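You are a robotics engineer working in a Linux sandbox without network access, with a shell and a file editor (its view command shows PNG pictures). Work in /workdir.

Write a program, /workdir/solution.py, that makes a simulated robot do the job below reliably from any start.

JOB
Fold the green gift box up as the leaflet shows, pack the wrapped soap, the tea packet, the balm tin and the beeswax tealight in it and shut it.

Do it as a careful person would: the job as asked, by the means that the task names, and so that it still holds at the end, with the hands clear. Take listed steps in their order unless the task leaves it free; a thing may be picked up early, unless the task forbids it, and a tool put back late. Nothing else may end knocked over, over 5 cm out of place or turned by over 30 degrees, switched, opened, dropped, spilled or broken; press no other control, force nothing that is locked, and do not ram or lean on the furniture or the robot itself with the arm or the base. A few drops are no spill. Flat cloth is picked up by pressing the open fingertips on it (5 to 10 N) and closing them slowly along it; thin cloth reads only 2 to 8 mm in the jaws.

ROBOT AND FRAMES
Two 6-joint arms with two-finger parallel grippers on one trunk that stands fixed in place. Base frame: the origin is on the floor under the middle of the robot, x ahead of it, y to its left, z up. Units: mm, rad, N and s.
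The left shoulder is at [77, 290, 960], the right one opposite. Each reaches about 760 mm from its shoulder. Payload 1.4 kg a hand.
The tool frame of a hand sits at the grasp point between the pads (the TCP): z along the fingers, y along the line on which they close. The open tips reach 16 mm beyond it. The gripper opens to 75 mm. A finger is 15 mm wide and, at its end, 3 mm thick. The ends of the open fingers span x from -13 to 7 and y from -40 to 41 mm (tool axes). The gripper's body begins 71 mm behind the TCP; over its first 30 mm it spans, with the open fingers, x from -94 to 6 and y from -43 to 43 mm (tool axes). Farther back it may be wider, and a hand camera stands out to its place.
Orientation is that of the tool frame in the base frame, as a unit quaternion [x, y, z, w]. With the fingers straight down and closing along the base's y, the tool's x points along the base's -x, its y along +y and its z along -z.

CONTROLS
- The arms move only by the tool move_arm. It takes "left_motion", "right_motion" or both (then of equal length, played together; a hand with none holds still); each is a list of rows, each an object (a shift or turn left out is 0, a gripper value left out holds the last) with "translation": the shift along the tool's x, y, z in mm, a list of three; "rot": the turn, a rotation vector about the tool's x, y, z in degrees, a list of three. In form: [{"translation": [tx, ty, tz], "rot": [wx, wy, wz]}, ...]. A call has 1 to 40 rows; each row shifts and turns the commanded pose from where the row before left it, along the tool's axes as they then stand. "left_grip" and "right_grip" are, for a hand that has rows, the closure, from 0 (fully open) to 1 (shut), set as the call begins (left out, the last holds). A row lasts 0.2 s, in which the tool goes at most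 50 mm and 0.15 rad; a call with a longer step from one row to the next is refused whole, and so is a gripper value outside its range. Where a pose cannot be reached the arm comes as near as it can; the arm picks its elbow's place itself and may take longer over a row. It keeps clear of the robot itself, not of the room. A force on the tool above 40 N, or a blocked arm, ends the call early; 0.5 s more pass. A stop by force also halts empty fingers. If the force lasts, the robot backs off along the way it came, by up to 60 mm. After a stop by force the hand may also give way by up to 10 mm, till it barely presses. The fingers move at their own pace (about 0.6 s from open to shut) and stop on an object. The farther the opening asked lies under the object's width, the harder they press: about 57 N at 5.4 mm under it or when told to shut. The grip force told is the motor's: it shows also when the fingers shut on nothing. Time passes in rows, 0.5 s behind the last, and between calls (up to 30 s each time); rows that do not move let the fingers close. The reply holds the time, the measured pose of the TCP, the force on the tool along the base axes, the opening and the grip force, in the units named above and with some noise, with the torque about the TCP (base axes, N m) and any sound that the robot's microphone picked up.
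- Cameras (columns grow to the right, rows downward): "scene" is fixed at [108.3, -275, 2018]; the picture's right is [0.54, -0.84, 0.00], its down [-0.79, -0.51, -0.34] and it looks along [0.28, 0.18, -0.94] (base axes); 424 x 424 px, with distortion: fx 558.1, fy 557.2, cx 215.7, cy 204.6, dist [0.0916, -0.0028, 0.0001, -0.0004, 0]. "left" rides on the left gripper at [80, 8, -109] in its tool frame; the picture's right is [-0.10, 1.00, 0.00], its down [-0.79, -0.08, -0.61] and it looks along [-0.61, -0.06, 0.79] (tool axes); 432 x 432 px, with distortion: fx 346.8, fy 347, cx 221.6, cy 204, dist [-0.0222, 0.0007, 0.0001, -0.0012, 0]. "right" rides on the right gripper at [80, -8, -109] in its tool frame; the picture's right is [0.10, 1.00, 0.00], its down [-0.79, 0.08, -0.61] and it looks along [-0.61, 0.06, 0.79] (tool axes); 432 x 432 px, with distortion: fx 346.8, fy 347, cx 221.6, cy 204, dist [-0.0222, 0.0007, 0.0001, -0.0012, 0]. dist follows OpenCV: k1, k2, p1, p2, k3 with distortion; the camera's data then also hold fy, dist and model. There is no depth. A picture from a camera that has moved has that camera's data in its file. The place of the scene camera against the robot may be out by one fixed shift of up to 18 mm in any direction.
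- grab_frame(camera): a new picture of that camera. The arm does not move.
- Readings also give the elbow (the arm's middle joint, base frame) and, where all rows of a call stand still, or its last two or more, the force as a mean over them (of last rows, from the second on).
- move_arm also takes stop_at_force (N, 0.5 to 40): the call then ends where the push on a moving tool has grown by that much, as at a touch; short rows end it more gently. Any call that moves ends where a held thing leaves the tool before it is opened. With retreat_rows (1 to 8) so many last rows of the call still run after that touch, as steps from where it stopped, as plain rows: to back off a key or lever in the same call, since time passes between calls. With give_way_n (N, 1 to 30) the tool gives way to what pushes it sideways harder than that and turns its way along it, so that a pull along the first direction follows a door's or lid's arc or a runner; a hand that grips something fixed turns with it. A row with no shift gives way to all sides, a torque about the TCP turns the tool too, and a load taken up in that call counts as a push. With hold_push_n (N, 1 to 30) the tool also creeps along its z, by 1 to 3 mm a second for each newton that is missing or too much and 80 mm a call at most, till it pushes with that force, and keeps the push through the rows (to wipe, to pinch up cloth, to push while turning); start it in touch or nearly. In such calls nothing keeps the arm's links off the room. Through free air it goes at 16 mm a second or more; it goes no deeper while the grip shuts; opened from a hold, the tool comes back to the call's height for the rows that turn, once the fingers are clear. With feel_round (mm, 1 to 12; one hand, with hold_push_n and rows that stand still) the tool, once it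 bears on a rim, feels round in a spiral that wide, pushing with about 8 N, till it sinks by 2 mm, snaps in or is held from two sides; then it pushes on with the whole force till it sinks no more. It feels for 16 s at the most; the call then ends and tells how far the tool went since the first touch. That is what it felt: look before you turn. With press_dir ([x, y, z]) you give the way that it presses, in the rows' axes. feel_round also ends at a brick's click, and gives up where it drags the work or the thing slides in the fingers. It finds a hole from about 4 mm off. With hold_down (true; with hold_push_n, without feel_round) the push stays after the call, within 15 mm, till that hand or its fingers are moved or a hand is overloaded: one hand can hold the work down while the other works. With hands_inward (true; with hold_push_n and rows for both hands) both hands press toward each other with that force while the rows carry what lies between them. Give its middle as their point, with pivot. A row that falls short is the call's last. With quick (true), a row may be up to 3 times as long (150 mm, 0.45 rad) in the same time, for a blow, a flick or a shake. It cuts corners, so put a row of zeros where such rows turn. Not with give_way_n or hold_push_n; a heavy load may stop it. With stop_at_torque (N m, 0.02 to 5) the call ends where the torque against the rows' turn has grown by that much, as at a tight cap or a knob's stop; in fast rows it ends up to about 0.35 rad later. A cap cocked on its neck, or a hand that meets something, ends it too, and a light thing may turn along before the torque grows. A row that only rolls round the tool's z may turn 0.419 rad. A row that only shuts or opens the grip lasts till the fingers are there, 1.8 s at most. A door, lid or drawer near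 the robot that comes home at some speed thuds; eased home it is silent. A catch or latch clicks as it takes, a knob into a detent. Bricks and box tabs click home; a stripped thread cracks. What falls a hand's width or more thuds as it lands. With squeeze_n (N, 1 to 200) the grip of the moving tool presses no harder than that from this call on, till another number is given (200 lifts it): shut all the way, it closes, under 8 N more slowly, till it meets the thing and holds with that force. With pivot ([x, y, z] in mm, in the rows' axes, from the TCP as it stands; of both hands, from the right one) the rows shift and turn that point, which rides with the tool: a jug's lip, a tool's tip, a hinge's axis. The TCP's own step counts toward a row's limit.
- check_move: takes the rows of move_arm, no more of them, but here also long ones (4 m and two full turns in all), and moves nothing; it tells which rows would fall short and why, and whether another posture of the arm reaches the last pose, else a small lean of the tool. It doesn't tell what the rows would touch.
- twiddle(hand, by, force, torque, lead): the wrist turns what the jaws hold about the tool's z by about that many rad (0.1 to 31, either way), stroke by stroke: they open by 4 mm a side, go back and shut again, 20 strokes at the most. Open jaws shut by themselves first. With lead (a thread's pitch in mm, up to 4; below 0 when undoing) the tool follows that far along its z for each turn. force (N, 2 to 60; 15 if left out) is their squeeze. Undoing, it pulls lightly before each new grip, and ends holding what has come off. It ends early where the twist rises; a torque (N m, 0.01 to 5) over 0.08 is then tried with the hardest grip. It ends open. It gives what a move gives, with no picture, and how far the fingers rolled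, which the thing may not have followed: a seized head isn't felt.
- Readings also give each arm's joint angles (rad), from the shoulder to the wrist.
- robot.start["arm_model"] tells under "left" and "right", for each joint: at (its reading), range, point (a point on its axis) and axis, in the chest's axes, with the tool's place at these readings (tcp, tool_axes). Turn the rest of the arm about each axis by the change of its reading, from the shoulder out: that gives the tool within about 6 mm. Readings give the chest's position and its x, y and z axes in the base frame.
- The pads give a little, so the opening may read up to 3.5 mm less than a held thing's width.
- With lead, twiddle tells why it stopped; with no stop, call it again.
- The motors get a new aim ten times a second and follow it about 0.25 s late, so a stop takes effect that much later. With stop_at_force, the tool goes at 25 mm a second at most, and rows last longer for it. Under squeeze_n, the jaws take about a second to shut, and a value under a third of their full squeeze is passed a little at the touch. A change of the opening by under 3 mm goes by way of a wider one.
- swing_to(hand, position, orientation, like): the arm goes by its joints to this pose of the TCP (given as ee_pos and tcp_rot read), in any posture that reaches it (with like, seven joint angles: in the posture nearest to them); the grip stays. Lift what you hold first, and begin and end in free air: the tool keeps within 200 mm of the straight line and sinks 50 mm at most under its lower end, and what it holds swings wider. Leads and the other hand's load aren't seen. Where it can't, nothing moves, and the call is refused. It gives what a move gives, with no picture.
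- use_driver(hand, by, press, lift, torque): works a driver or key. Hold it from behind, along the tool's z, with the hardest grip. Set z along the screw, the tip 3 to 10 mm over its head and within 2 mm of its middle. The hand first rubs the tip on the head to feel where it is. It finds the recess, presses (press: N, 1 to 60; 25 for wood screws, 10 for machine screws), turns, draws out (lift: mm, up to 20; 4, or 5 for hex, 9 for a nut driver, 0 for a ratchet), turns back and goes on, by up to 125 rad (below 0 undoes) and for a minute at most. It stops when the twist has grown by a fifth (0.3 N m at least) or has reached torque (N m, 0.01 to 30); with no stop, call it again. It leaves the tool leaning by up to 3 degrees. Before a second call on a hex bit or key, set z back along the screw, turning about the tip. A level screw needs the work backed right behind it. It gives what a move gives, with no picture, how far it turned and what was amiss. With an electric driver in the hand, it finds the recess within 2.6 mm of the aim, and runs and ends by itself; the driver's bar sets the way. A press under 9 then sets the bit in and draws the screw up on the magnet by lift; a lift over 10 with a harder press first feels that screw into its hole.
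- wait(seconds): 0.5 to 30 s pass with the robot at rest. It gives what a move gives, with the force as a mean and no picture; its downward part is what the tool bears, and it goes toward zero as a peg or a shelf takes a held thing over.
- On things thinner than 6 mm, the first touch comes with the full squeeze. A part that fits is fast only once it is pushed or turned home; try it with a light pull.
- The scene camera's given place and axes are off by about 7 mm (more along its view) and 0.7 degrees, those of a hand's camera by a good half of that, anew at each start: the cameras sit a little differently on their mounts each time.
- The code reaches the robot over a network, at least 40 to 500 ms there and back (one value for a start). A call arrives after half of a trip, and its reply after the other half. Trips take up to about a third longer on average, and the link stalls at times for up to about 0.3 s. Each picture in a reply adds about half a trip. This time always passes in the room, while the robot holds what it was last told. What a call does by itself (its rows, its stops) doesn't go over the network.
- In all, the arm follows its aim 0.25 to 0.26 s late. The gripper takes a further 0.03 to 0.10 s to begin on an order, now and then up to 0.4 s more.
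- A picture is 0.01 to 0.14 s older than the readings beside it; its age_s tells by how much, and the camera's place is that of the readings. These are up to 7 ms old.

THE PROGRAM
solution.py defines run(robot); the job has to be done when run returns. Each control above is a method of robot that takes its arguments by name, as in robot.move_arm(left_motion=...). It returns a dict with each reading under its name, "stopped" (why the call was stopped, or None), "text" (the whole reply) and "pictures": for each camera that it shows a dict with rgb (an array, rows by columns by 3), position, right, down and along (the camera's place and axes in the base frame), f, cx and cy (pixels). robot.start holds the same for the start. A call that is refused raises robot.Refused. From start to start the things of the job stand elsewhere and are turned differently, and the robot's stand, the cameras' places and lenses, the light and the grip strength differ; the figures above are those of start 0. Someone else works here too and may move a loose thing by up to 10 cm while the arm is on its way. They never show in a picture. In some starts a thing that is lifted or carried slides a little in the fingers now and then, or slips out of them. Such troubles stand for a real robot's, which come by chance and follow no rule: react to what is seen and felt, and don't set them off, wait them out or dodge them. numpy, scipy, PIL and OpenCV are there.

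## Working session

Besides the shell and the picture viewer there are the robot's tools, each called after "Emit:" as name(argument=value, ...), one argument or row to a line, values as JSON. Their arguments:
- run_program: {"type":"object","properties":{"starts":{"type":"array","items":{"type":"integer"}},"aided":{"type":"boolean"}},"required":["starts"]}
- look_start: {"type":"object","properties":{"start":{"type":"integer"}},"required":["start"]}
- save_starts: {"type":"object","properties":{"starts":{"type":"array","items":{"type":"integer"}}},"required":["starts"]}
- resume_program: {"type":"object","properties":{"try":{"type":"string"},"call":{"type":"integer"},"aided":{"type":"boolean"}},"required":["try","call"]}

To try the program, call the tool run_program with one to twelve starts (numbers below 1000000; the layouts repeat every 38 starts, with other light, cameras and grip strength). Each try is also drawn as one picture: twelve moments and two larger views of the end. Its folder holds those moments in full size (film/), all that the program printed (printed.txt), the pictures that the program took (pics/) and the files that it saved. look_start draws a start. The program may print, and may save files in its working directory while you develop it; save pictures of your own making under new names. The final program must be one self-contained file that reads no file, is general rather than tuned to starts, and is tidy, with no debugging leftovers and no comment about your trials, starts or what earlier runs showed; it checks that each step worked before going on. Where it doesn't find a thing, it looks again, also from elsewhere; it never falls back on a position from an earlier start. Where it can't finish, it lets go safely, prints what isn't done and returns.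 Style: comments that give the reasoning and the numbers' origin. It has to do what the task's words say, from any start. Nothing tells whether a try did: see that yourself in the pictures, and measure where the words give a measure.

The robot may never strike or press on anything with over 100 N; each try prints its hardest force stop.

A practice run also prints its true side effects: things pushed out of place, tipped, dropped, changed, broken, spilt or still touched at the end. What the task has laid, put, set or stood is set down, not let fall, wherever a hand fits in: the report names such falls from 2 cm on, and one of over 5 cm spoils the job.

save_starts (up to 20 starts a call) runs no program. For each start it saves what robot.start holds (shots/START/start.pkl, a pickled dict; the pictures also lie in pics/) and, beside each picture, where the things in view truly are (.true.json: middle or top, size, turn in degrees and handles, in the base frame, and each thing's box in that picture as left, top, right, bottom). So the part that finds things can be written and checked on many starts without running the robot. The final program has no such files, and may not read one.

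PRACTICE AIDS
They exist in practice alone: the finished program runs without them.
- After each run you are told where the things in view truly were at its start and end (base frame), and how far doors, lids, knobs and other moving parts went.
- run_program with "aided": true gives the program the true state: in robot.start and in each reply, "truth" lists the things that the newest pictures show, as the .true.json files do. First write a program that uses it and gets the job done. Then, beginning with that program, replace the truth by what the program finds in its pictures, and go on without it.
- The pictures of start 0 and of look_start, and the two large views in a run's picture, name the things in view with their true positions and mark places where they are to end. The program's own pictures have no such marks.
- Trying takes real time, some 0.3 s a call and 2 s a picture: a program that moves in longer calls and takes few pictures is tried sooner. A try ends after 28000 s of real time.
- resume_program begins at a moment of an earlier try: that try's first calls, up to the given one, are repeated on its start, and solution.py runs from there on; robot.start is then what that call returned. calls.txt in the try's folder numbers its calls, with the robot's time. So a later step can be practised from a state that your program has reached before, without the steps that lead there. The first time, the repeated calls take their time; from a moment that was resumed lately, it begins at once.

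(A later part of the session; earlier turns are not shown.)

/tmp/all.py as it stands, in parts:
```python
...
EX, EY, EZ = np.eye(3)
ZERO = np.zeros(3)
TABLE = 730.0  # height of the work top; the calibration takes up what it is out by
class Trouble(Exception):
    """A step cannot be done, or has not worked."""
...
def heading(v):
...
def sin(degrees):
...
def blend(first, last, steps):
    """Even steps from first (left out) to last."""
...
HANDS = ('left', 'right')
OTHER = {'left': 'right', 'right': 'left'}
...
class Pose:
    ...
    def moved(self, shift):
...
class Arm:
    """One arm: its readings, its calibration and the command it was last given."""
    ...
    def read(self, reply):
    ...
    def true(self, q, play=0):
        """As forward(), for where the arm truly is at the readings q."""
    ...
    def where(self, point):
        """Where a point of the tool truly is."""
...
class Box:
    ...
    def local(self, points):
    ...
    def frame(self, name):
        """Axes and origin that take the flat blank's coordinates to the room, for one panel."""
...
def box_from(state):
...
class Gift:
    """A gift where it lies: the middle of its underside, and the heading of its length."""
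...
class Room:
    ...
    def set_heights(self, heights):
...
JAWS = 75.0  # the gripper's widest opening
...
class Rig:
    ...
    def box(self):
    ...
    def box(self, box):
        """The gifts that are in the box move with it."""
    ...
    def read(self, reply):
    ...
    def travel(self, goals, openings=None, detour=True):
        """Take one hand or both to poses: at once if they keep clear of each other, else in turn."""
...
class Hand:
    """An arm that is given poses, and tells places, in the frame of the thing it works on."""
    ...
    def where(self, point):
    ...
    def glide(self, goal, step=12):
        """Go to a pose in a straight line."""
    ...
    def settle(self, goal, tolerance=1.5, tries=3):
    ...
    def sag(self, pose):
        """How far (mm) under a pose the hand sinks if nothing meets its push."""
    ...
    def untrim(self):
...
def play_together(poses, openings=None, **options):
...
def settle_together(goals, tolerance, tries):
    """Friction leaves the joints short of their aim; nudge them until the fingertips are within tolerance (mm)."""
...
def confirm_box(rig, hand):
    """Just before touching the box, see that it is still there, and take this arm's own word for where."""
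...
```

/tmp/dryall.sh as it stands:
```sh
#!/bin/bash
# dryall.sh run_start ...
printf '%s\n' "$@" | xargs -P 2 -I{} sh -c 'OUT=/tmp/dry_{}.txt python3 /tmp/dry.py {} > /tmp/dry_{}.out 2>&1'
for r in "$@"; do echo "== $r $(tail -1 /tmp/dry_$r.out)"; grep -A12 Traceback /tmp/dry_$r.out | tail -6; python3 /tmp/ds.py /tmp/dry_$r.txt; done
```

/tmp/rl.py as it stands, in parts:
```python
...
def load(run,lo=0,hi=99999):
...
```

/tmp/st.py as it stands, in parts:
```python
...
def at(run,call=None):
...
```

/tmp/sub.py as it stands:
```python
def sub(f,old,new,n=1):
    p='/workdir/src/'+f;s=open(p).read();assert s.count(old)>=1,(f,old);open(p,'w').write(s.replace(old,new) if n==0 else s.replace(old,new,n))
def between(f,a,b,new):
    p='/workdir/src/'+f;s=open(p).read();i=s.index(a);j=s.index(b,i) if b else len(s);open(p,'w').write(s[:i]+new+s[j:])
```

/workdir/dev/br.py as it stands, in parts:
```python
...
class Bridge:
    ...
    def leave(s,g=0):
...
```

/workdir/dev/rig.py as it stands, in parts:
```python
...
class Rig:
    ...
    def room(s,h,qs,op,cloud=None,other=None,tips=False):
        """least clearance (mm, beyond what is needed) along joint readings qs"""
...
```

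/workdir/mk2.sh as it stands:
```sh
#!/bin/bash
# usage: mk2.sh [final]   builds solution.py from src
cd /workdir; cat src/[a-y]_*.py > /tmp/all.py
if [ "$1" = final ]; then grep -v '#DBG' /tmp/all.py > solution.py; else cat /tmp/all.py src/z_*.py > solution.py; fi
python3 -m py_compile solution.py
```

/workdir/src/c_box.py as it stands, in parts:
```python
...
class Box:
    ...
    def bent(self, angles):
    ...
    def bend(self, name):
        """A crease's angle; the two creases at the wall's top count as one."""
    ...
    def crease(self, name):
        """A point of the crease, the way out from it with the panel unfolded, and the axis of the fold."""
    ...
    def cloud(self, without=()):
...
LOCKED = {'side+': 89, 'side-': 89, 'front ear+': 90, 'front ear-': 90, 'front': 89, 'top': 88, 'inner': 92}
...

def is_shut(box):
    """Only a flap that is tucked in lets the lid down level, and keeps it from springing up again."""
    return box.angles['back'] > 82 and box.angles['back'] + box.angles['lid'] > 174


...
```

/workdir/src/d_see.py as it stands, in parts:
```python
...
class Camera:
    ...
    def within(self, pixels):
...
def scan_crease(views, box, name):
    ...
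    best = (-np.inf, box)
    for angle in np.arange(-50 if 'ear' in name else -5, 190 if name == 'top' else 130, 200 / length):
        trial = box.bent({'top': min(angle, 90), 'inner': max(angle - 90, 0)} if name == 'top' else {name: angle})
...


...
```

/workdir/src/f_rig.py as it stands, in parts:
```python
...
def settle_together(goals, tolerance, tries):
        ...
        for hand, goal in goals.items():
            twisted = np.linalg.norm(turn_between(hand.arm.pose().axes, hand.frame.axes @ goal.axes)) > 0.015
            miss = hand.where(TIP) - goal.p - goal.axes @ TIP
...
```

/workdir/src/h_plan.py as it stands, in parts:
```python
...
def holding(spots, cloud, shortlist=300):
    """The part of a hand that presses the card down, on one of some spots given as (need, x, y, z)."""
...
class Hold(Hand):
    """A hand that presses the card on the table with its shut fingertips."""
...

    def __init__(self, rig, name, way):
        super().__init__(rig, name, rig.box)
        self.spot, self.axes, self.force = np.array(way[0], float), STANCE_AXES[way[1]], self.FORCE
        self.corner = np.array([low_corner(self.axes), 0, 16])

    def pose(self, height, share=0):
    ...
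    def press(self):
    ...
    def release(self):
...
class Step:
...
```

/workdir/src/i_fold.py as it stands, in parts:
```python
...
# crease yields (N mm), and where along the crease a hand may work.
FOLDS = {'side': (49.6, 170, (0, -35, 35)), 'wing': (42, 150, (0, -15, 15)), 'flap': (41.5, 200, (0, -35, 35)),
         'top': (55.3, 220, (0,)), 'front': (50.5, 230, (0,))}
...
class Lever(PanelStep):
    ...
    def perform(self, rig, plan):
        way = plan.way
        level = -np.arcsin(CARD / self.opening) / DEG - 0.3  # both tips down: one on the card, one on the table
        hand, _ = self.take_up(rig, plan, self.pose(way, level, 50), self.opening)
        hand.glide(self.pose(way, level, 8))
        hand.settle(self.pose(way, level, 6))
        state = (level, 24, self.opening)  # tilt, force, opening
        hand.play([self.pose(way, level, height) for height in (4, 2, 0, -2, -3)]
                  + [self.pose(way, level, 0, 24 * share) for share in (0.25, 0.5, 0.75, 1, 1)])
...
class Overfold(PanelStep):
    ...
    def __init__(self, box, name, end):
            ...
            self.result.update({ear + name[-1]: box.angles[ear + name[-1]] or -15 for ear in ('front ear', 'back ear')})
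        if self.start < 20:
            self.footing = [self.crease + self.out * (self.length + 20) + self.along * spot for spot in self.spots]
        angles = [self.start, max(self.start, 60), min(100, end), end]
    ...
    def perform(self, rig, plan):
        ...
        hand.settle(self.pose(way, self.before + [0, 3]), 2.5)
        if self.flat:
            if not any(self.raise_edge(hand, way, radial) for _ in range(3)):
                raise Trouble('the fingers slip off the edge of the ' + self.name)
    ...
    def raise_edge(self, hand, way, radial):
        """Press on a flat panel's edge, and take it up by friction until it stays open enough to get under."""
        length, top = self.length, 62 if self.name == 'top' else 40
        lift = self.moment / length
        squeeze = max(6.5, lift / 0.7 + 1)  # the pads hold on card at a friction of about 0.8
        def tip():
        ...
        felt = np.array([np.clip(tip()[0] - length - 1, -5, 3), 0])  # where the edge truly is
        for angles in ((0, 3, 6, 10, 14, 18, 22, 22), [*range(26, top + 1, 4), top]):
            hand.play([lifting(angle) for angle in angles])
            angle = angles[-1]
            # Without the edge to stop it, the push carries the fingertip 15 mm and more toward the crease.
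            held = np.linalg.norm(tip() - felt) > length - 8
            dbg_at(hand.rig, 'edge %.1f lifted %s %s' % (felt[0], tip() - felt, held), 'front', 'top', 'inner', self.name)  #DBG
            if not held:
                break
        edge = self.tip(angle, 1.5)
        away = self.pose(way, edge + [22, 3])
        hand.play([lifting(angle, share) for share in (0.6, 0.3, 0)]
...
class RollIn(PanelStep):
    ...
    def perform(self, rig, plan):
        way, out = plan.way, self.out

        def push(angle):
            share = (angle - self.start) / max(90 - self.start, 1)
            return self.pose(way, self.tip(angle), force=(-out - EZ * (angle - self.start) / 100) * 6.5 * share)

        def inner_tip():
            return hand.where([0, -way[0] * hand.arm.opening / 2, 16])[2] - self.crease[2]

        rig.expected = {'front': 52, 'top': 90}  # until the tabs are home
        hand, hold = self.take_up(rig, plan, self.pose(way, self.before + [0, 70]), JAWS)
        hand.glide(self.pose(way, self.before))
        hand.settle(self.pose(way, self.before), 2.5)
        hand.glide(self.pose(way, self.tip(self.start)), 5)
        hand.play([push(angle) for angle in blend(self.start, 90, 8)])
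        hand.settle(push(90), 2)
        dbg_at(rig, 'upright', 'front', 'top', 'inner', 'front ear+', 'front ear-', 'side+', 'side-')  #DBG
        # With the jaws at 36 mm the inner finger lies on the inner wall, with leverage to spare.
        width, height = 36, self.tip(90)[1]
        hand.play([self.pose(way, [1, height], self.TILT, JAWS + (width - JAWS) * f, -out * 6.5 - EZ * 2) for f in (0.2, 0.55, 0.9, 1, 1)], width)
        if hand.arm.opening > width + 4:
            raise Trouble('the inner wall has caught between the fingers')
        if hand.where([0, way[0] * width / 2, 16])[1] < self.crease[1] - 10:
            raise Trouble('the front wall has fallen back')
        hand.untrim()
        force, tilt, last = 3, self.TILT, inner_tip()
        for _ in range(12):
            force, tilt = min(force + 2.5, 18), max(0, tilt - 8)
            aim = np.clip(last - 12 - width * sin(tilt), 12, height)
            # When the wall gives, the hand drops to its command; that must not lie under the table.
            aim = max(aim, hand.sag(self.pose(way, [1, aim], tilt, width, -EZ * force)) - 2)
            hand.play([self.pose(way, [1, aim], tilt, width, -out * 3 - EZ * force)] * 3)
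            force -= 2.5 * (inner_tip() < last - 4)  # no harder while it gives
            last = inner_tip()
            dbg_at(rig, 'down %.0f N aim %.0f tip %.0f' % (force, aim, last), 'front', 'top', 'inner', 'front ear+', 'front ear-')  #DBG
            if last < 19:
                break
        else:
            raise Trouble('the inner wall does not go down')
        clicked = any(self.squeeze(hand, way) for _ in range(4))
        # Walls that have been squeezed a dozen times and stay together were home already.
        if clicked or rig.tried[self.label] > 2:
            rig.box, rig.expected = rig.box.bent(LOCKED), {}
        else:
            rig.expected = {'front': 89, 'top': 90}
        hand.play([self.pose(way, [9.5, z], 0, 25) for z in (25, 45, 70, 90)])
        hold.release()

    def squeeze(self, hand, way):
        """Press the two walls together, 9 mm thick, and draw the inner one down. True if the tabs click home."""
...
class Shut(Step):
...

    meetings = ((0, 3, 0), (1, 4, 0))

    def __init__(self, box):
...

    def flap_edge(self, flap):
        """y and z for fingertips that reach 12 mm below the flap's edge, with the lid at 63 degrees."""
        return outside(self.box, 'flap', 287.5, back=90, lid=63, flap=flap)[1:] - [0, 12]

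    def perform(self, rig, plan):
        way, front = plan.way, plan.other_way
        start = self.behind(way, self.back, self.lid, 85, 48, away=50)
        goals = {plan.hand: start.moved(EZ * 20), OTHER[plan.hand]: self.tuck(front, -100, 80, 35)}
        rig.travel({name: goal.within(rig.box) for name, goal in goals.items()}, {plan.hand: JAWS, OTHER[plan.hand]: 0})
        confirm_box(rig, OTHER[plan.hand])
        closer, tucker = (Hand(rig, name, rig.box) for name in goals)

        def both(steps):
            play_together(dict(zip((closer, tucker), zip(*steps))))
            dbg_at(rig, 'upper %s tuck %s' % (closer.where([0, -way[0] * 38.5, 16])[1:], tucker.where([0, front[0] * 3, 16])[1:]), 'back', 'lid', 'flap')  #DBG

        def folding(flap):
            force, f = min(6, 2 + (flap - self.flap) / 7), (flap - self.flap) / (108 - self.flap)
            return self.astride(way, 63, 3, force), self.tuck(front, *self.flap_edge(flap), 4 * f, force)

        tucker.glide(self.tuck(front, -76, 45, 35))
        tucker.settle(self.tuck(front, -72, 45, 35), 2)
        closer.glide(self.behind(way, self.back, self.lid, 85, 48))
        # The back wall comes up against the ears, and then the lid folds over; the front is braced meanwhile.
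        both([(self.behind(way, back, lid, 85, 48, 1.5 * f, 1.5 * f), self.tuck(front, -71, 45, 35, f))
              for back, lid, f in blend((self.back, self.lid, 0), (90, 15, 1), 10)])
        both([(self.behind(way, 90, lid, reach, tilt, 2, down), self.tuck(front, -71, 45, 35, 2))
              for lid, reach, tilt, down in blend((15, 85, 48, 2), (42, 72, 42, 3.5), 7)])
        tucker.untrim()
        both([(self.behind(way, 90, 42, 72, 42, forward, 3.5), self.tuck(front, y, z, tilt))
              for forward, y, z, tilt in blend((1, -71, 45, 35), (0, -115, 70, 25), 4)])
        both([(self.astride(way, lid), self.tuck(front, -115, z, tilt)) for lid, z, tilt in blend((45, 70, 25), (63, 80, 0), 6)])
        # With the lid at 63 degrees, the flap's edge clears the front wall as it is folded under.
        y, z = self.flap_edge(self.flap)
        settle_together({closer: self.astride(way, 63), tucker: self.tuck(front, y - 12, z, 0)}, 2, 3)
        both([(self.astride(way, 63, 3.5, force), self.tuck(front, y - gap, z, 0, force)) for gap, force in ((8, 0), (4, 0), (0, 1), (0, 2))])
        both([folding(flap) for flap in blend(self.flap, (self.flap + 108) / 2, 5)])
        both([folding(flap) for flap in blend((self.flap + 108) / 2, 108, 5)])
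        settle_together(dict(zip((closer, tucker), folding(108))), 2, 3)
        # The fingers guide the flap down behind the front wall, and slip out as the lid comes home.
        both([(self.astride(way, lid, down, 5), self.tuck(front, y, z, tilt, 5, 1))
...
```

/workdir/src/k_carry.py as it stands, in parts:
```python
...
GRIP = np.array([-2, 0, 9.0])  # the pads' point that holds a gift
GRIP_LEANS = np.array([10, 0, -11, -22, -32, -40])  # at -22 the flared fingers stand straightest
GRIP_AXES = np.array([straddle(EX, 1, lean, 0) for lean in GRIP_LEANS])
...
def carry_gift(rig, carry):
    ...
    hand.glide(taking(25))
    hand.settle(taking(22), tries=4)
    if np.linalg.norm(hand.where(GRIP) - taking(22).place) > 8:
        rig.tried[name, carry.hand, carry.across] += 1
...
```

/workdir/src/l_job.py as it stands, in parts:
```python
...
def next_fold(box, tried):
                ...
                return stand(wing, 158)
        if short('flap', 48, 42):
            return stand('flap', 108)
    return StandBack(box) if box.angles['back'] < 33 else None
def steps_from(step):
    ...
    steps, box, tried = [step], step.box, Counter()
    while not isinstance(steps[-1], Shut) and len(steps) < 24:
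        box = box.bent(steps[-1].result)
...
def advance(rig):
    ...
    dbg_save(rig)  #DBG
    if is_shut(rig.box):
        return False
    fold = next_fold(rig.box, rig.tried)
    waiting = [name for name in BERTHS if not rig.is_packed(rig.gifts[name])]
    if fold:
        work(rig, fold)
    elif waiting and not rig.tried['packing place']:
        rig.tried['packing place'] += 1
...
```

```bash
cd /workdir; cat > /tmp/t3.py <<'EOF'
import glob,re,collections,numpy as np
D=collections.defaultdict(list)
for f in glob.glob('/workdir/runs/06[2-4]_start*/lines.txt'):
    for l in open(f):
        m=re.search(r'push (\d+) \[.*\] \| (\w+)[+-]? (-?\d+)',l)
        if m: a=int(m[1]);D[m[2],a if a in(65,100,130) else 999].append(int(m[3])-a)
for k in sorted(D): print(k,len(D[k]),np.percentile(D[k],[0,10,25,50,75,90,100]).round())
EOF
python3 /tmp/t3.py
```

```text
('flap', 65) 18 [-9. -2.  4. 14. 19. 23. 25.]
('flap', 100) 18 [-44. -43. -42.  10.  15.  20.  25.]
('flap', 999) 18 [-59. -58. -52.  -4.   2.   6.   8.]
('front', 65) 26 [-61. -12.   0.   6.   9.  12.  21.]
('front', 999) 26 [-90.  -5.  -1.   0.   1.   2.   4.]
('side', 65) 56 [-50. -14.  -7.  -3.   1.   6.  11.]
('side', 100) 70 [-85.  -4.  -1.   1.   5.   8.  18.]
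('side', 130) 70 [-115.   -4.    0.    3.    4.    5.    5.]
('side', 999) 67 [-139.  -20.  -15.  -10.    0.    4.    5.]
('top', 65) 30 [-64. -64. -30. -14. -10.  -8.  10.]
('top', 100) 30 [-99. -99. -24. -18. -12.  -8.   3.]
('top', 130) 30 [-129. -129.  -13.   -8.   -2.    0.    5.]
('top', 999) 30 [-158. -154.   -7.   -5.   -4.   -3.   -1.]
('wing', 65) 32 [-17. -11.  -8.  -4.   1.   7.  11.]
('wing', 100) 32 [-18.  -8.  -5.  -1.   3.   6.  11.]
('wing', 130) 32 [-43.  -4.  -3.   2.   6.   7.   9.]
('wing', 999) 31 [-2.  4.  5.  6.  8. 10. 14.]
```

```bash
cd /workdir; cat > /tmp/t4.py <<'EOF'
exec(open('/tmp/lib.py').read())
import re
np.set_printoptions(precision=0)
for f in sorted(glob.glob('/workdir/runs/06[1-4]_start*/lines.txt')):
    Ls=open(f).read().split('\n');k=[i for i,l in enumerate(Ls) if 'plan Shut' in l and 'None' not in l]
    if not k: continue
    ups=[l for l in Ls[k[0]:] if ' upper ' in l][:10]
    if len(ups)<9: continue
    pl=[l for l in Ls[:Ls.index(ups[0])] if 'plan Shut' in l][-1];hand,way,front=eval(pl[pl.index('('):])
    L=pickle.load(open(f[:-9]+'log.pkl','rb'));M=dict(L['moves']);n0=int(ups[0].split()[0])
    S=L['states'][max(k for k in L['states'] if k<=n0)];box=box_from(S['box']);out=[]
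    def P(h,n,pt):
        a=Arm(h,M[n]);a.errors=S['errors'][h];return box.local(a.where(pt))[1:],box.axes.T@a.force
    for l in ups[3:]:
        n=int(l.split()[0]);lo,F=P(hand,n,[0,way[0]*37.5,16]);up,_=P(hand,n,[0,-way[0]*38.5,16]);t,_=P(OTHER[hand],n,[0,front[0]*3,16])
        out.append('%.0f/%.0f,%.0f'%(lo[0]-t[0],lo[0],lo[1]))
    a=int(ups[3].split()[0]);b=int(ups[4].split()[0])
    print(f[14:26],' '.join(out),'| pre',[(int(P(hand,n,[0,-way[0]*38.5,16])[0][1]),int(P(OTHER[hand],n,[0,front[0]*3,16])[0][1])) for n in range(a,b+1)],'F',F[2].round())
EOF
python3 /tmp/t4.py
```

```text
062_start8/l 192/72,24 148/62,34 122/51,41 121/53,41 106/60,23 114/66,27 172/68,32 | pre [(66, 76), (69, 99), (70, 102), (72, 103), (78, 103)] F 10.0
063_start12/ 196/140,27 146/124,39 120/114,45 120/115,45 125/128,42 131/133,49 172/132,31 | pre [(68, 76), (72, 73), (74, 71), (78, 71), (83, 70)] F 9.0
063_start6/l 184/202,33 149/199,38 118/187,43 116/189,43 123/202,40 129/207,46 166/201,28 | pre [(76, 80), (78, 75), (78, 74), (79, 73), (82, 72)] F 12.0
063_start7/l 180/173,36 148/174,37 127/167,40 120/163,41 125/176,44 131/181,50 168/175,32 | pre [(80, 77), (77, 74), (78, 72), (78, 69), (80, 67)] F 9.0
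064_start54/ 190/80,27 152/72,36 119/63,42 118/63,42 123/71,42 130/76,48 171/76,32 | pre [(69, 78), (70, 72), (72, 73), (76, 73), (79, 70)] F 8.0
064_start55/ 188/73,35 142/66,41 120/59,45 118/62,44 124/72,42 130/76,47 171/73,30 | pre [(78, 78), (79, 69), (82, 69), (82, 69), (85, 70)] F 10.0
064_start56/ 186/77,32 149/73,36 125/63,41 119/61,42 125/78,42 132/81,48 173/78,32 | pre [(75, 76), (76, 68), (77, 70), (77, 70), (80, 69)] F 11.0
064_start57/ 186/69,33 150/60,39 119/49,44 117/50,44 125/59,42 131/65,49 | pre [(76, 79), (76, 76), (76, 76), (79, 75), (84, 75)] F 21.0
064_start58/ 185/78,31 152/72,37 119/60,44 113/58,45 124/75,42 130/78,49 170/71,36 | pre [(73, 73), (75, 72), (75, 73), (77, 73), (81, 72)] F 13.0
064_start59/ 183/78,32 148/80,36 128/78,37 118/75,39 124/81,41 130/84,45 176/84,30 | pre [(75, 77), (77, 67), (77, 69), (78, 68), (79, 66)] F 10.0
064_start60/ 190/82,26 149/67,38 115/54,46 113/55,46 124/78,42 130/82,47 150/67,34 | pre [(68, 72), (73, 74), (74, 74), (79, 78), (83, 78)] F 10.0
064_start61/ 189/78,31 137/66,40 122/63,41 121/65,42 123/71,41 129/76,47 167/74,33 | pre [(73, 77), (73, 66), (75, 66), (80, 66), (85, 66)] F 10.0
064_start62/ 185/75,33 145/71,32 127/64,33 125/66,33 134/76,44 141/81,50 174/81,39 | pre [(76, 79), (77, 78), (77, 78), (76, 77), (76, 77)] F 10.0
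064_start64/ 182/73,32 145/74,35 123/67,40 118/65,41 122/70,42 129/75,47 169/73,31 | pre [(74, 80), (75, 68), (74, 68), (75, 67), (78, 67)] F 8.0
```

```bash
cd /workdir; cat > /tmp/e1.py <<'EOF'
exec(open('/tmp/sub.py').read())
f='i_fold.py'
sub(f,"'flap': (41.5, 200, (0, -35, 35))","'flap': (41.5, 120, (0, -35, 35))")
sub(f,"""        if self.start < 20:
            self.footing =""","""        if self.flat:
            self.footing =""")
# closed-loop raising of the wall's top
sub(f,"""        for angles in ((0, 3, 6, 10, 14, 18, 22, 22), [*range(26, top + 1, 4), top]):
            hand.play([lifting(angle) for angle in angles])
            angle = angles[-1]
""","""        for angles in ((0, 3, 6, 10, 14, 18, 22, 22), [*range(26, top + 1, 4), top], *([top + more] * 2 for more in (6, 12, 18, 24))):
            hand.play([lifting(angle) for angle in angles])
            angle = angles[-1]
""")
sub(f,"""            if not held:
                break
        edge = self.tip(angle, 1.5)
""","""            if not held or heading(tip() - felt) > enough:
                break
        angle = min(angle, top)
        edge = self.tip(angle, 1.5)
""")
sub(f,"""        length, top = self.length, 62 if self.name == 'top' else 40
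""","""        # A crease takes a set only beyond 13 degrees, and at the wall's top three of them share the bend.
        length, (top, enough) = self.length, (62, 54) if self.name == 'top' else (40, 28)
""")
between(f,"        rig.expected = {'front': 52, 'top': 90}  # until the tabs are home","    def squeeze(self",'''        rig.expected = {'front': 52, 'top': 90}  # until the tabs are home
        hand, hold = self.take_up(rig, plan, self.pose(way, self.before + [0, 70]), JAWS)
        hand.glide(self.pose(way, self.before))
        hand.settle(self.pose(way, self.before), 2.5)
        hand.glide(self.pose(way, self.tip(self.start)), 5)
        hand.play([push(angle) for angle in blend(self.start, 90, 8)])
        hand.settle(push(90), 2)
        dbg_at(rig, 'upright', 'front', 'top', 'inner', 'front ear+', 'front ear-', 'side+', 'side-')  #DBG
        try:
            self.press_down(hand, way)
            clicked = any(self.squeeze(hand, way) for _ in range(4))
        except Trouble:
            # Half open, the jaws would wedge the two walls between them, and lift the box as they leave.
            hand.untrim()
            hand.play([self.pose(way, [5, 30], 10, opening) for opening in blend(hand.arm.opening, JAWS, 4)], JAWS, squeeze_n=200)
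            raise
        # Walls that have been squeezed a dozen times and stay together were home already.
        if clicked or rig.tried[self.label] > 2:
            rig.box, rig.expected = rig.box.bent(LOCKED), {}
        else:
            rig.expected = {'front': 89, 'top': 90}
        hand.play([self.pose(way, [9.5, z], 0, 25) for z in (25, 45, 70, 90)])
        hold.release()

    def press_down(self, hand, way):
        """Turn the inner wall down with the inner fingertip, till it is steep enough for the jaws to shut on it."""
        def inner_tip():
            return hand.where([0, -way[0] * hand.arm.opening / 2, 16])[2] - self.crease[2]

        # With the jaws at 36 mm the inner finger lies on the inner wall, with leverage to spare.
        width, height = 36, self.tip(90)[1]
        hand.play([self.pose(way, [1, height], self.TILT, JAWS + (width - JAWS) * f, -self.out * 6.5 - EZ * 2)
                   for f in (0.2, 0.55, 0.9, 1, 1)], width)
        if hand.arm.opening > width + 4:
            raise Trouble('the inner wall has caught between the fingers')
        if hand.where([0, way[0] * width / 2, 16])[1] < self.crease[1] - 10:
            raise Trouble('the front wall has fallen back')
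        hand.untrim()
        force, tilt, last = 3, self.TILT, inner_tip()
        for _ in range(12):
            force, tilt = min(force + 2.5, 18), max(0, tilt - 8)
            aim = np.clip(last - 12 - width * sin(tilt), 12, height)
            # When the wall gives, the hand drops to its command; that must not lie under the table.
            aim = max(aim, hand.sag(self.pose(way, [1, aim], tilt, width, -EZ * force)) - 2)
            hand.play([self.pose(way, [1, aim], tilt, width, -self.out * 3 - EZ * force)] * 3)
            gave, last = inner_tip() < last - 4, inner_tip()
            force -= 2.5 * gave  # no harder while it gives
            dbg_at(hand.rig, 'down %.0f N aim %.0f tip %.0f' % (force, aim, last), 'front', 'top', 'inner', 'front ear+', 'front ear-')  #DBG
            # With the fingertip 31 mm up the wall slopes by 35 degrees, which just does.
            if last < 19 or last < 31 and not gave and force > 7:
                return
        raise Trouble('the inner wall does not go down')

''')
sub(f,"""        way, out = plan.way, self.out

        def push(angle):
            share = (angle - self.start) / max(90 - self.start, 1)
            return self.pose(way, self.tip(angle), force=(-out - EZ * (angle - self.start) / 100) * 6.5 * share)

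        def inner_tip():
            return hand.where([0, -way[0] * hand.arm.opening / 2, 16])[2] - self.crease[2]

""","""        way = plan.way

        def push(angle):
            share = (angle - self.start) / max(90 - self.start, 1)
            return self.pose(way, self.tip(angle), force=(-self.out - EZ * (angle - self.start) / 100) * 6.5 * share)

""")
between(f,"    def flap_edge(self, flap):",None,'''    def flap_edge(self, flap):
        """y and z for fingertips that reach well below the flap's edge, but pass over the front wall (53 mm high)."""
        y, z = outside(self.box, 'flap', 287.5, back=90, lid=self.AJAR, flap=flap)[1:]
        return y, max(z - 24, np.interp(y, (-68, -56), (60, 56)))

    def perform(self, rig, plan):
        way, front = plan.way, plan.other_way
        start = self.behind(way, self.back, self.lid, 85, 48, away=50)
        goals = {plan.hand: start.moved(EZ * 20), OTHER[plan.hand]: self.tuck(front, -100, 80, 35)}
        rig.travel({name: goal.within(rig.box) for name, goal in goals.items()}, {plan.hand: JAWS, OTHER[plan.hand]: 0})
        confirm_box(rig, OTHER[plan.hand])
        closer, tucker = (Hand(rig, name, rig.box) for name in goals)

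        def both(steps):
            play_together(dict(zip((closer, tucker), zip(*steps))))
            dbg_at(rig, 'upper %s tuck %s' % (closer.where([0, -way[0] * 38.5, 16])[1:], tucker.where([0, front[0] * 3, 16])[1:]), 'back', 'lid', 'flap')  #DBG

        def tuck_flap(first):
            """Fold the flap under from an angle, and guide it down behind the front wall. True if it has got there."""
            def folding(flap):
                force, f = min(6, 2 + (flap - first) / 7), (flap - first) / (108 - first)
                return self.astride(way, self.AJAR, 2.5, force), self.tuck(front, *self.flap_edge(flap), 4 * f, force)

            y, z = self.flap_edge(first)
            settle_together({closer: self.astride(way, self.AJAR, 2.5), tucker: self.tuck(front, y - 16, z, 0)}, 2, 3)
            both([(self.astride(way, self.AJAR, 2.5, force), self.tuck(front, y - gap, z, 0, force))
                  for gap, force in ((12, 0), (8, 0), (4, 1), (1, 2))])
            both([folding(flap) for flap in blend(first, (first + 108) / 2, 5)])
            both([folding(flap) for flap in blend((first + 108) / 2, 108, 5)])
            settle_together(dict(zip((closer, tucker), folding(108))), 2, 3)
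            both([(self.astride(way, lid, down, 5), self.tuck(front, y, z, tilt, 5, 1))
                  for lid, down, y, z, tilt in blend((self.AJAR, 3, *self.flap_edge(108), 4), (75, 7, -52, 36, 12), 7)])
            # From behind the back wall it is 124 mm to fingers just inside the front wall, and 134 or more to fingers outside it.
            _, y, z = tucker.where([0, front[0] * 3, 16])
            dbg('  span %.0f' % (closer.where([0, way[0] * 37.5, 16])[1] - y))  #DBG
            return closer.where([0, way[0] * 37.5, 16])[1] - y < 129.5 and z < 49

        tucker.glide(self.tuck(front, -76, 45, 35))
        tucker.settle(self.tuck(front, -72, 45, 35), 2)
        closer.glide(self.behind(way, self.back, self.lid, 85, 48))
        # The back wall comes up against the ears, and then the lid folds over; the front is braced meanwhile.
        both([(self.behind(way, back, lid, 85, 48, 1.5 * f, 1.5 * f), self.tuck(front, -71, 45, 35, f))
              for back, lid, f in blend((self.back, self.lid, 0), (90, 15, 1), 10)])
        both([(self.behind(way, 90, lid, reach, tilt, 2, down), self.tuck(front, -71, 45, 35, 2))
              for lid, reach, tilt, down in blend((15, 85, 48, 2), (42, 72, 42, 3.5), 7)])
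        tucker.untrim()
        both([(self.behind(way, 90, 42, 72, 42, forward, 3.5), self.tuck(front, y, z, tilt))
              for forward, y, z, tilt in blend((1, -71, 45, 35), (0, -115, 70, 25), 4)])
        both([(self.astride(way, lid, 2.5), self.tuck(front, -115, 68, tilt)) for lid, tilt in blend((45, 25), (self.AJAR, 0), 6)])
        # A lid that has been creased and let go catches its wings on the back ears, so the hand stays on it between tries.
        for first in (self.flap, 50, 45):
            if tuck_flap(first):
                break
            closer.untrim()
            tucker.untrim()
            y = tucker.where([0, front[0] * 3, 16])[1]
            both([(self.astride(way, lid, 2), self.tuck(front, y, z, 12)) for lid, z in blend((73, 40), (56, 66), 6)])
            both([(self.astride(way, 56, 2), self.tuck(front, y, 68, tilt)) for y, tilt in blend((y, 12), (-115, 0), 6)])
        else:
            raise Trouble('the flap does not go in behind the front wall')
        # The fingers slip out as the lid comes home.
        both([(self.astride(way, lid, down, force), self.tuck(front, y, z, 12, force))
              for lid, down, force, y, z in blend((75, 9, 5, -52, 36), (82, 13, 2, -57, 50), 5)])
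        both([(self.astride(way, lid, 13, force), self.tuck(front, y, z, 12))
              for lid, force, y, z in blend((82, 2, -57, 50), (86, 0, -100, 90), 5)])
        closer.untrim()
        closer.play([self.astride(way, 90, down) for down in (12, 12, 12, 8, 4, 0)]
                    + [self.astride(way, 90).moved((EZ + EY / 3) * z) for z in (5, 12, 25, 45, 70, 100)])


class PressLid(Step):
    """The flap rubs on the front wall, and may leave the lid a little ajar; a press near its edge takes it home."""

    def __init__(self, box):
        super().__init__(box, 'lid')
        self.result = {'back': 88, 'lid': 93}
        self.work = holding([(14, x, y, 48) for x in (-30, 0, 30) for y in (-35, -20)], self.box.cloud())

    def perform(self, rig, plan):
        self.take_up(rig, plan, Hold(rig, plan.hand, plan.way).pose(50), 0)
        hand = Hold(rig, plan.hand, plan.way, 15)
        hand.press()
        dbg_at(rig, 'pressed %s' % hand.where(hand.corner), 'back', 'lid', 'flap')  #DBG
        hand.release()
''')
sub(f,"""    meetings = ((0, 3, 0), (1, 4, 0))
""","""    AJAR = 61  # with the lid at this angle, the flap's edge clears the front wall as it is folded under
    meetings = ((0, 3, 0), (1, 4, 0))
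""")
sub('h_plan.py',"def __init__(self, rig, name, way):\n        super().__init__(rig, name, rig.box)","def __init__(self, rig, name, way, force=FORCE):\n        super().__init__(rig, name, rig.box)")
sub('h_plan.py',"STANCE_AXES[way[1]], self.FORCE","STANCE_AXES[way[1]], force")
sub('c_box.py',"""    \"\"\"Only a flap that is tucked in lets the lid down level, and keeps it from springing up again.\"\"\"
    return box.angles['back'] > 82 and box.angles['back'] + box.angles['lid'] > 174
""","""    \"\"\"Only a flap that is tucked in keeps the lid from springing up again.\"\"\"
    return box.angles['back'] > 80 and lid_slope(box) < 14
""")
sub('c_box.py',"def is_shut(box):","""def lid_slope(box):
    return 180 - box.angles['back'] - box.angles['lid']


def is_shut(box):""")
sub('l_job.py',"""    if is_shut(rig.box):
        return False
    fold""","""    if is_shut(rig.box):
        presses = rig.tried['PressLid', 'lid']
        if presses and lid_slope(rig.box) < 2 + presses:  # the fit reads a level lid within about 2 degrees
            return False
        work(rig, PressLid(rig.box))
        return True
    fold""")
sub('l_job.py',"""        if short('flap', 48, 42):
            return stand('flap', 108)""","""        if short('flap', 52, 44):
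            return stand('flap', 114)""")
sub('l_job.py',"while not isinstance(steps[-1], Shut) and","while steps[-1].name != 'lid' and")
sub('d_see.py',"np.arange(-50 if 'ear' in name else -5,","np.arange(-50 if 'ear' in name or name == 'flap' and box.angles['back'] > 25 else -5,")
EOF
python3 /tmp/e1.py; python3 res2.py 99; ./mk2.sh; /tmp/dryall.sh 064_start63 064_start62:787 064_start60:771 064_start63:242
```

```text
== 064_start63 rows 3572 pics 99
Lv side+ -40R, ->(435 -250 30 -4), shift, shift, Lv side+ -8R, Ov side+ -40R, ->(435 50 30 -7), carry:soap8l, carry:tea-4r, shift, Ov side+ -7L, Lv side- -40R, ->(495 -150 -15 -4), Lv side- -40R, ->(495 -50 30 -4), shift, Lv side- -4L, Ov side- 3R, fe+ -40R, ->(435 -250 0 5), shift, fe+ 5R, fe- 7R, be+ 1R, be- 7R, Ov top 3R, Ov front -18R, ->(435 -50 0 6), carry:balm14l, shift, Ov front 6R, RollIn front 6R, Lv wing+ -6L, Ov wing+ -5L, Lv wing- -40R, ->(555 -150 15 2), shift, Lv wing- 2L, Ov wing- 1R, Lv flap 2L, Ov flap 12L, StandBack back -17L, ->(495 -150 15 -7), shift, StandBack back -7L, ->(435 -50 15 12), shift, carry:tea-6r, carry:soap-7l, carry:balm9l, 
say Trouble: there is no way to move the tealight
, 
say Trouble: there is no way to move the tealight
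, 
say Trouble: there is no way to move the tealight
, 
say Not done the tealight does not get into the box
, end  cpu 50
== 064_start62:787 rows 196 pics 6
Shut lid 12L, PressLid lid 14R, 
say done
, end  cpu 1
== 064_start60:771 rows 199 pics 6
Shut lid 4R, PressLid lid 14L, 
say done
, end  cpu 1
== 064_start63:242 rows 2799 pics 77
Ov side- 2R, fe+ -40R, ->(435 -200 -15 4), shift, fe+ 4R, fe- 7R, be+ -40R, ->(435 -200 15 -17), shift, be+ -17R, be- 1R, Ov top 12R, Ov front -6R, RollIn front 6R, Lv wing+ -5L, Ov wing+ -40R, ->(525 -100 30 0), shift, Ov wing+ 0L, Lv wing- -40R, ->(555 -200 15 -0), shift, Lv wing- -0L, Ov wing- 2R, Lv flap -2R, Ov flap 12L, StandBack back -18L, ->(495 -150 15 -7), shift, StandBack back -7L, ->(435 -50 30 9), shift, carry:tea-4l, carry:soap-3l, carry:soap10l, carry:balm11l, 
say Trouble: there is no way to move the tealight
, 
say Trouble: there is no way to move the tealight
, 
say Trouble: there is no way to move the tealight
, 
say Not done the tealight does not get into the box
, end  cpu 33
```

```bash
cd /workdir; ls shots | tr '\n' ' '; cat > /tmp/t5.py <<'EOF'
exec(open('/tmp/st.py').read())
rig=at('064_start63',242);rig.gifts={}
rig.room.set_heights(rig.room.heights*0)
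from scipy.spatial import cKDTree
walls=cKDTree(ZERO[None])
for r in range(600,700,10):
    p=np.array([60+np.sqrt(r*r-300**2),0,TABLE]);g=Gift('tealight',p)
    print(r,p[0].round(),[grips(rig,h,g,0,24,walls)[0].round() for h in HANDS])
out=[]
for s in range(38):
    T={}
    for f in glob.glob(f'/workdir/shots/{s}/**/*.true.json',recursive=True):
        J=json.load(open(f))
        for t in (J if isinstance(J,list) else J.get('things',[])): T[t['name']]=t
    for n in ('wrapped soap','tea packet','balm tin','beeswax tealight'):
        if n in T: c=T[n]['centre'];out.append((round(np.hypot(c[0]-60,300-abs(c[1]))),s,n[-6:],c[:2]))
print(len(out),sorted(out)[::-1][:14])
EOF
python3 /tmp/t5.py
```

```text
0 1 10 11 12 13 14 15 16 17 18 19 2 20 21 22 23 24 25 26 27 28 29 3 30 31 32 33 34 35 36 37 4 5 6 7 8 9 600 580.0 [array([-47., -69., -99., -41.,   9.,  26.]), array([ -47.,  -70., -101.,  -43.,    8.,   26.])]
610 591.0 [array([ -48.,  -81., -111.,  -54.,   -3.,   26.]), array([ -48.,  -82., -113.,  -55.,   -4.,   26.])]
620 603.0 [array([ -54.,  -92., -123.,  -66.,  -15.,   23.]), array([ -56.,  -94., -125.,  -67.,  -16.,   22.])]
630 614.0 [array([ -66.,  -96., -136.,  -78.,  -27.,   11.]), array([ -67.,  -98., -137.,  -79.,  -28.,   10.])]
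640 625.0 [array([ -77., -107., -148.,  -90.,  -39.,   -1.]), array([ -79., -109., -149.,  -91.,  -40.,   -2.])]
650 637.0 [array([ -88., -119., -160., -102.,  -51.,  -13.]), array([ -90., -121., -161., -103.,  -52.,  -14.])]
660 648.0 [array([ -90., -131., -172., -114.,  -63.,  -25.]), array([ -95., -132., -173., -115.,  -64.,  -26.])]
670 659.0 [array([ -98., -141., -184., -126.,  -75.,  -37.]), array([-100., -142., -185., -127.,  -76.,  -38.])]
680 670.0 [array([-106., -153., -196., -138.,  -87.,  -49.]), array([-107., -154., -197., -139.,  -89.,  -51.])]
690 681.0 [array([-117., -165., -208., -150.,  -99.,  -61.]), array([-119., -166., -209., -151., -101.,  -63.])]
152 [(675, 25, 'alight', [667.0, -5.0]), (641, 32, 'packet', [690.0, 183.0]), (627, 28, 'd soap', [641.0, 63.0]), (623, 24, 'lm tin', [651.0, 104.0]), (612, 6, 'lm tin', [652.0, 145.0]), (609, 11, 'd soap', [594.0, -7.0]), (589, 0, 'd soap', [619.0, 116.0]), (588, 1, 'alight', [610.0, 92.0]), (580, 22, 'packet', [625.0, 171.0]), (572, 36, 'packet', [632.0, 292.0]), (564, 16, 'lm tin', [546.0, 13.0]), (562, 22, 'd soap', [564.0, 52.0]), (561, 33, 'packet', [589.0, 112.0]), (559, 6, 'alight', [619.0, 287.0])]
```

```bash
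cd /workdir; cat > /tmp/e2.py <<'EOF'
exec(open('/tmp/sub.py').read())
sub('k_carry.py',"[10, 0, -11, -22, -32, -40])  # at -22 the flared fingers stand straightest","[10, 0, -11, -22, -32, -40, -45, -49])  # at -22 the flared fingers stand straightest")
sub('k_carry.py',"""    hand.settle(taking(22), tries=4)
""","""    for tolerance in (1.5, 1.5, 2, 3, 5, 7):  # an outstretched arm overshoots, so less is asked of it each time
        hand.settle(taking(22), tolerance, 1)
""")
sub('f_rig.py',"hand.frame.axes @ goal.axes)) > 0.015","hand.frame.axes @ goal.axes)) > 0.005 * (tolerance + 1.5)")
EOF
python3 /tmp/e2.py; sed -i 's/range(600,700,10)/range(640,700,10)/' /tmp/t5.py; python3 /tmp/t5.py | head -6; ./mk2.sh; /tmp/dryall.sh 064_start63 064_start63:242; sed -n '/def hand_balls/,/return/p' src/b_arm.py | head -3
```

```text
640 625.0 [array([ -77., -107., -148.,  -90.,  -39.,   -1.,   17.,    6.]), array([ -79., -109., -149.,  -91.,  -40.,   -2.,   17.,    6.])]
650 637.0 [array([ -88., -119., -160., -102.,  -51.,  -13.,    9.,    6.]), array([ -90., -121., -161., -103.,  -52.,  -14.,    8.,    6.])]
660 648.0 [array([ -90., -131., -172., -114.,  -63.,  -25.,   -3.,    6.]), array([ -95., -132., -173., -115.,  -64.,  -26.,   -4.,    6.])]
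670 659.0 [array([ -98., -141., -184., -126.,  -75.,  -37.,  -15.,    1.]), array([-100., -142., -185., -127.,  -76.,  -38.,  -17.,   -0.])]
680 670.0 [array([-106., -153., -196., -138.,  -87.,  -49.,  -27.,  -11.]), array([-107., -154., -197., -139.,  -89.,  -51.,  -29.,  -12.])]
690 681.0 [array([-117., -165., -208., -150.,  -99.,  -61.,  -39.,  -23.]), array([-119., -166., -209., -151., -101.,  -63.,  -41.,  -24.])]
== 064_start63 rows 4325 pics 113
Lv side+ -40R, ->(435 -250 30 -4), shift, shift, Lv side+ -8R, Ov side+ -40R, ->(435 50 30 -7), carry:soap13l, carry:tea14r, shift, Ov side+ -7L, Lv side- -40R, ->(495 -150 -15 -4), carry:tealight-8r, Lv side- -40R, ->(525 50 30 5), carry:balm7l, shift, Lv side- 5L, Ov side- 5R, fe+ -40R, ->(435 -250 0 5), carry:tealight15r, fe+ -40R, ->(435 -250 0 5), fe+ -40R, ->(435 -50 0 6), carry:balm16r, shift, fe+ 6R, fe- 5R, be+ -40R, ->(435 -250 0 1), carry:balm16r, shift, be+ 1R, be- 7R, Ov top 3R, Ov front -18R, ->(435 -50 0 6), shift, Ov front 6R, RollIn front 6R, Lv wing+ -6L, Ov wing+ -5L, Lv wing- -40R, ->(555 -100 15 3), shift, Lv wing- 3L, Ov wing- -0R, Lv flap 1L, Ov flap 10L, StandBack back -18L, ->(495 -150 15 -7), shift, StandBack back -7L, ->(495 -150 14 9999), carry:tea-7r, carry:soap11l, carry:soap16l, carry:soap2r, carry:balm10r, carry:tealight11r, Shut lid 2L, PressLid lid 14R, 
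say done
, end  cpu 69
== 064_start63:242 rows 3019 pics 79
Ov side- 2R, fe+ -40R, ->(435 -200 -15 4), shift, fe+ 4R, fe- 7R, be+ -40R, ->(435 -200 15 -17), shift, be+ -17R, be- 1R, Ov top 12R, Ov front -6R, RollIn front 6R, Lv wing+ -5L, Ov wing+ -40R, ->(525 -100 30 0), shift, Ov wing+ 0L, Lv wing- -40R, ->(555 -200 15 -0), shift, Lv wing- -0L, Ov wing- 2R, Lv flap -2R, Ov flap 12L, StandBack back -18L, ->(495 -150 15 -7), shift, StandBack back -7L, ->(435 -50 30 9), shift, carry:tea-4l, carry:soap4l, carry:soap10l, carry:balm11l, carry:tealight-3l, Shut lid 9L, PressLid lid 14L, 
say done
, end  cpu 34
def hand_balls(hand, opening):
    """The hand as balls (x, y, z, radius) in the tool frame."""
    parts = [((-12, 0, -72, 20), (-80, 0, -72, 20), 4), ((-44, 0, -100, 32), (-44, 0, -166, 32), 4),
```

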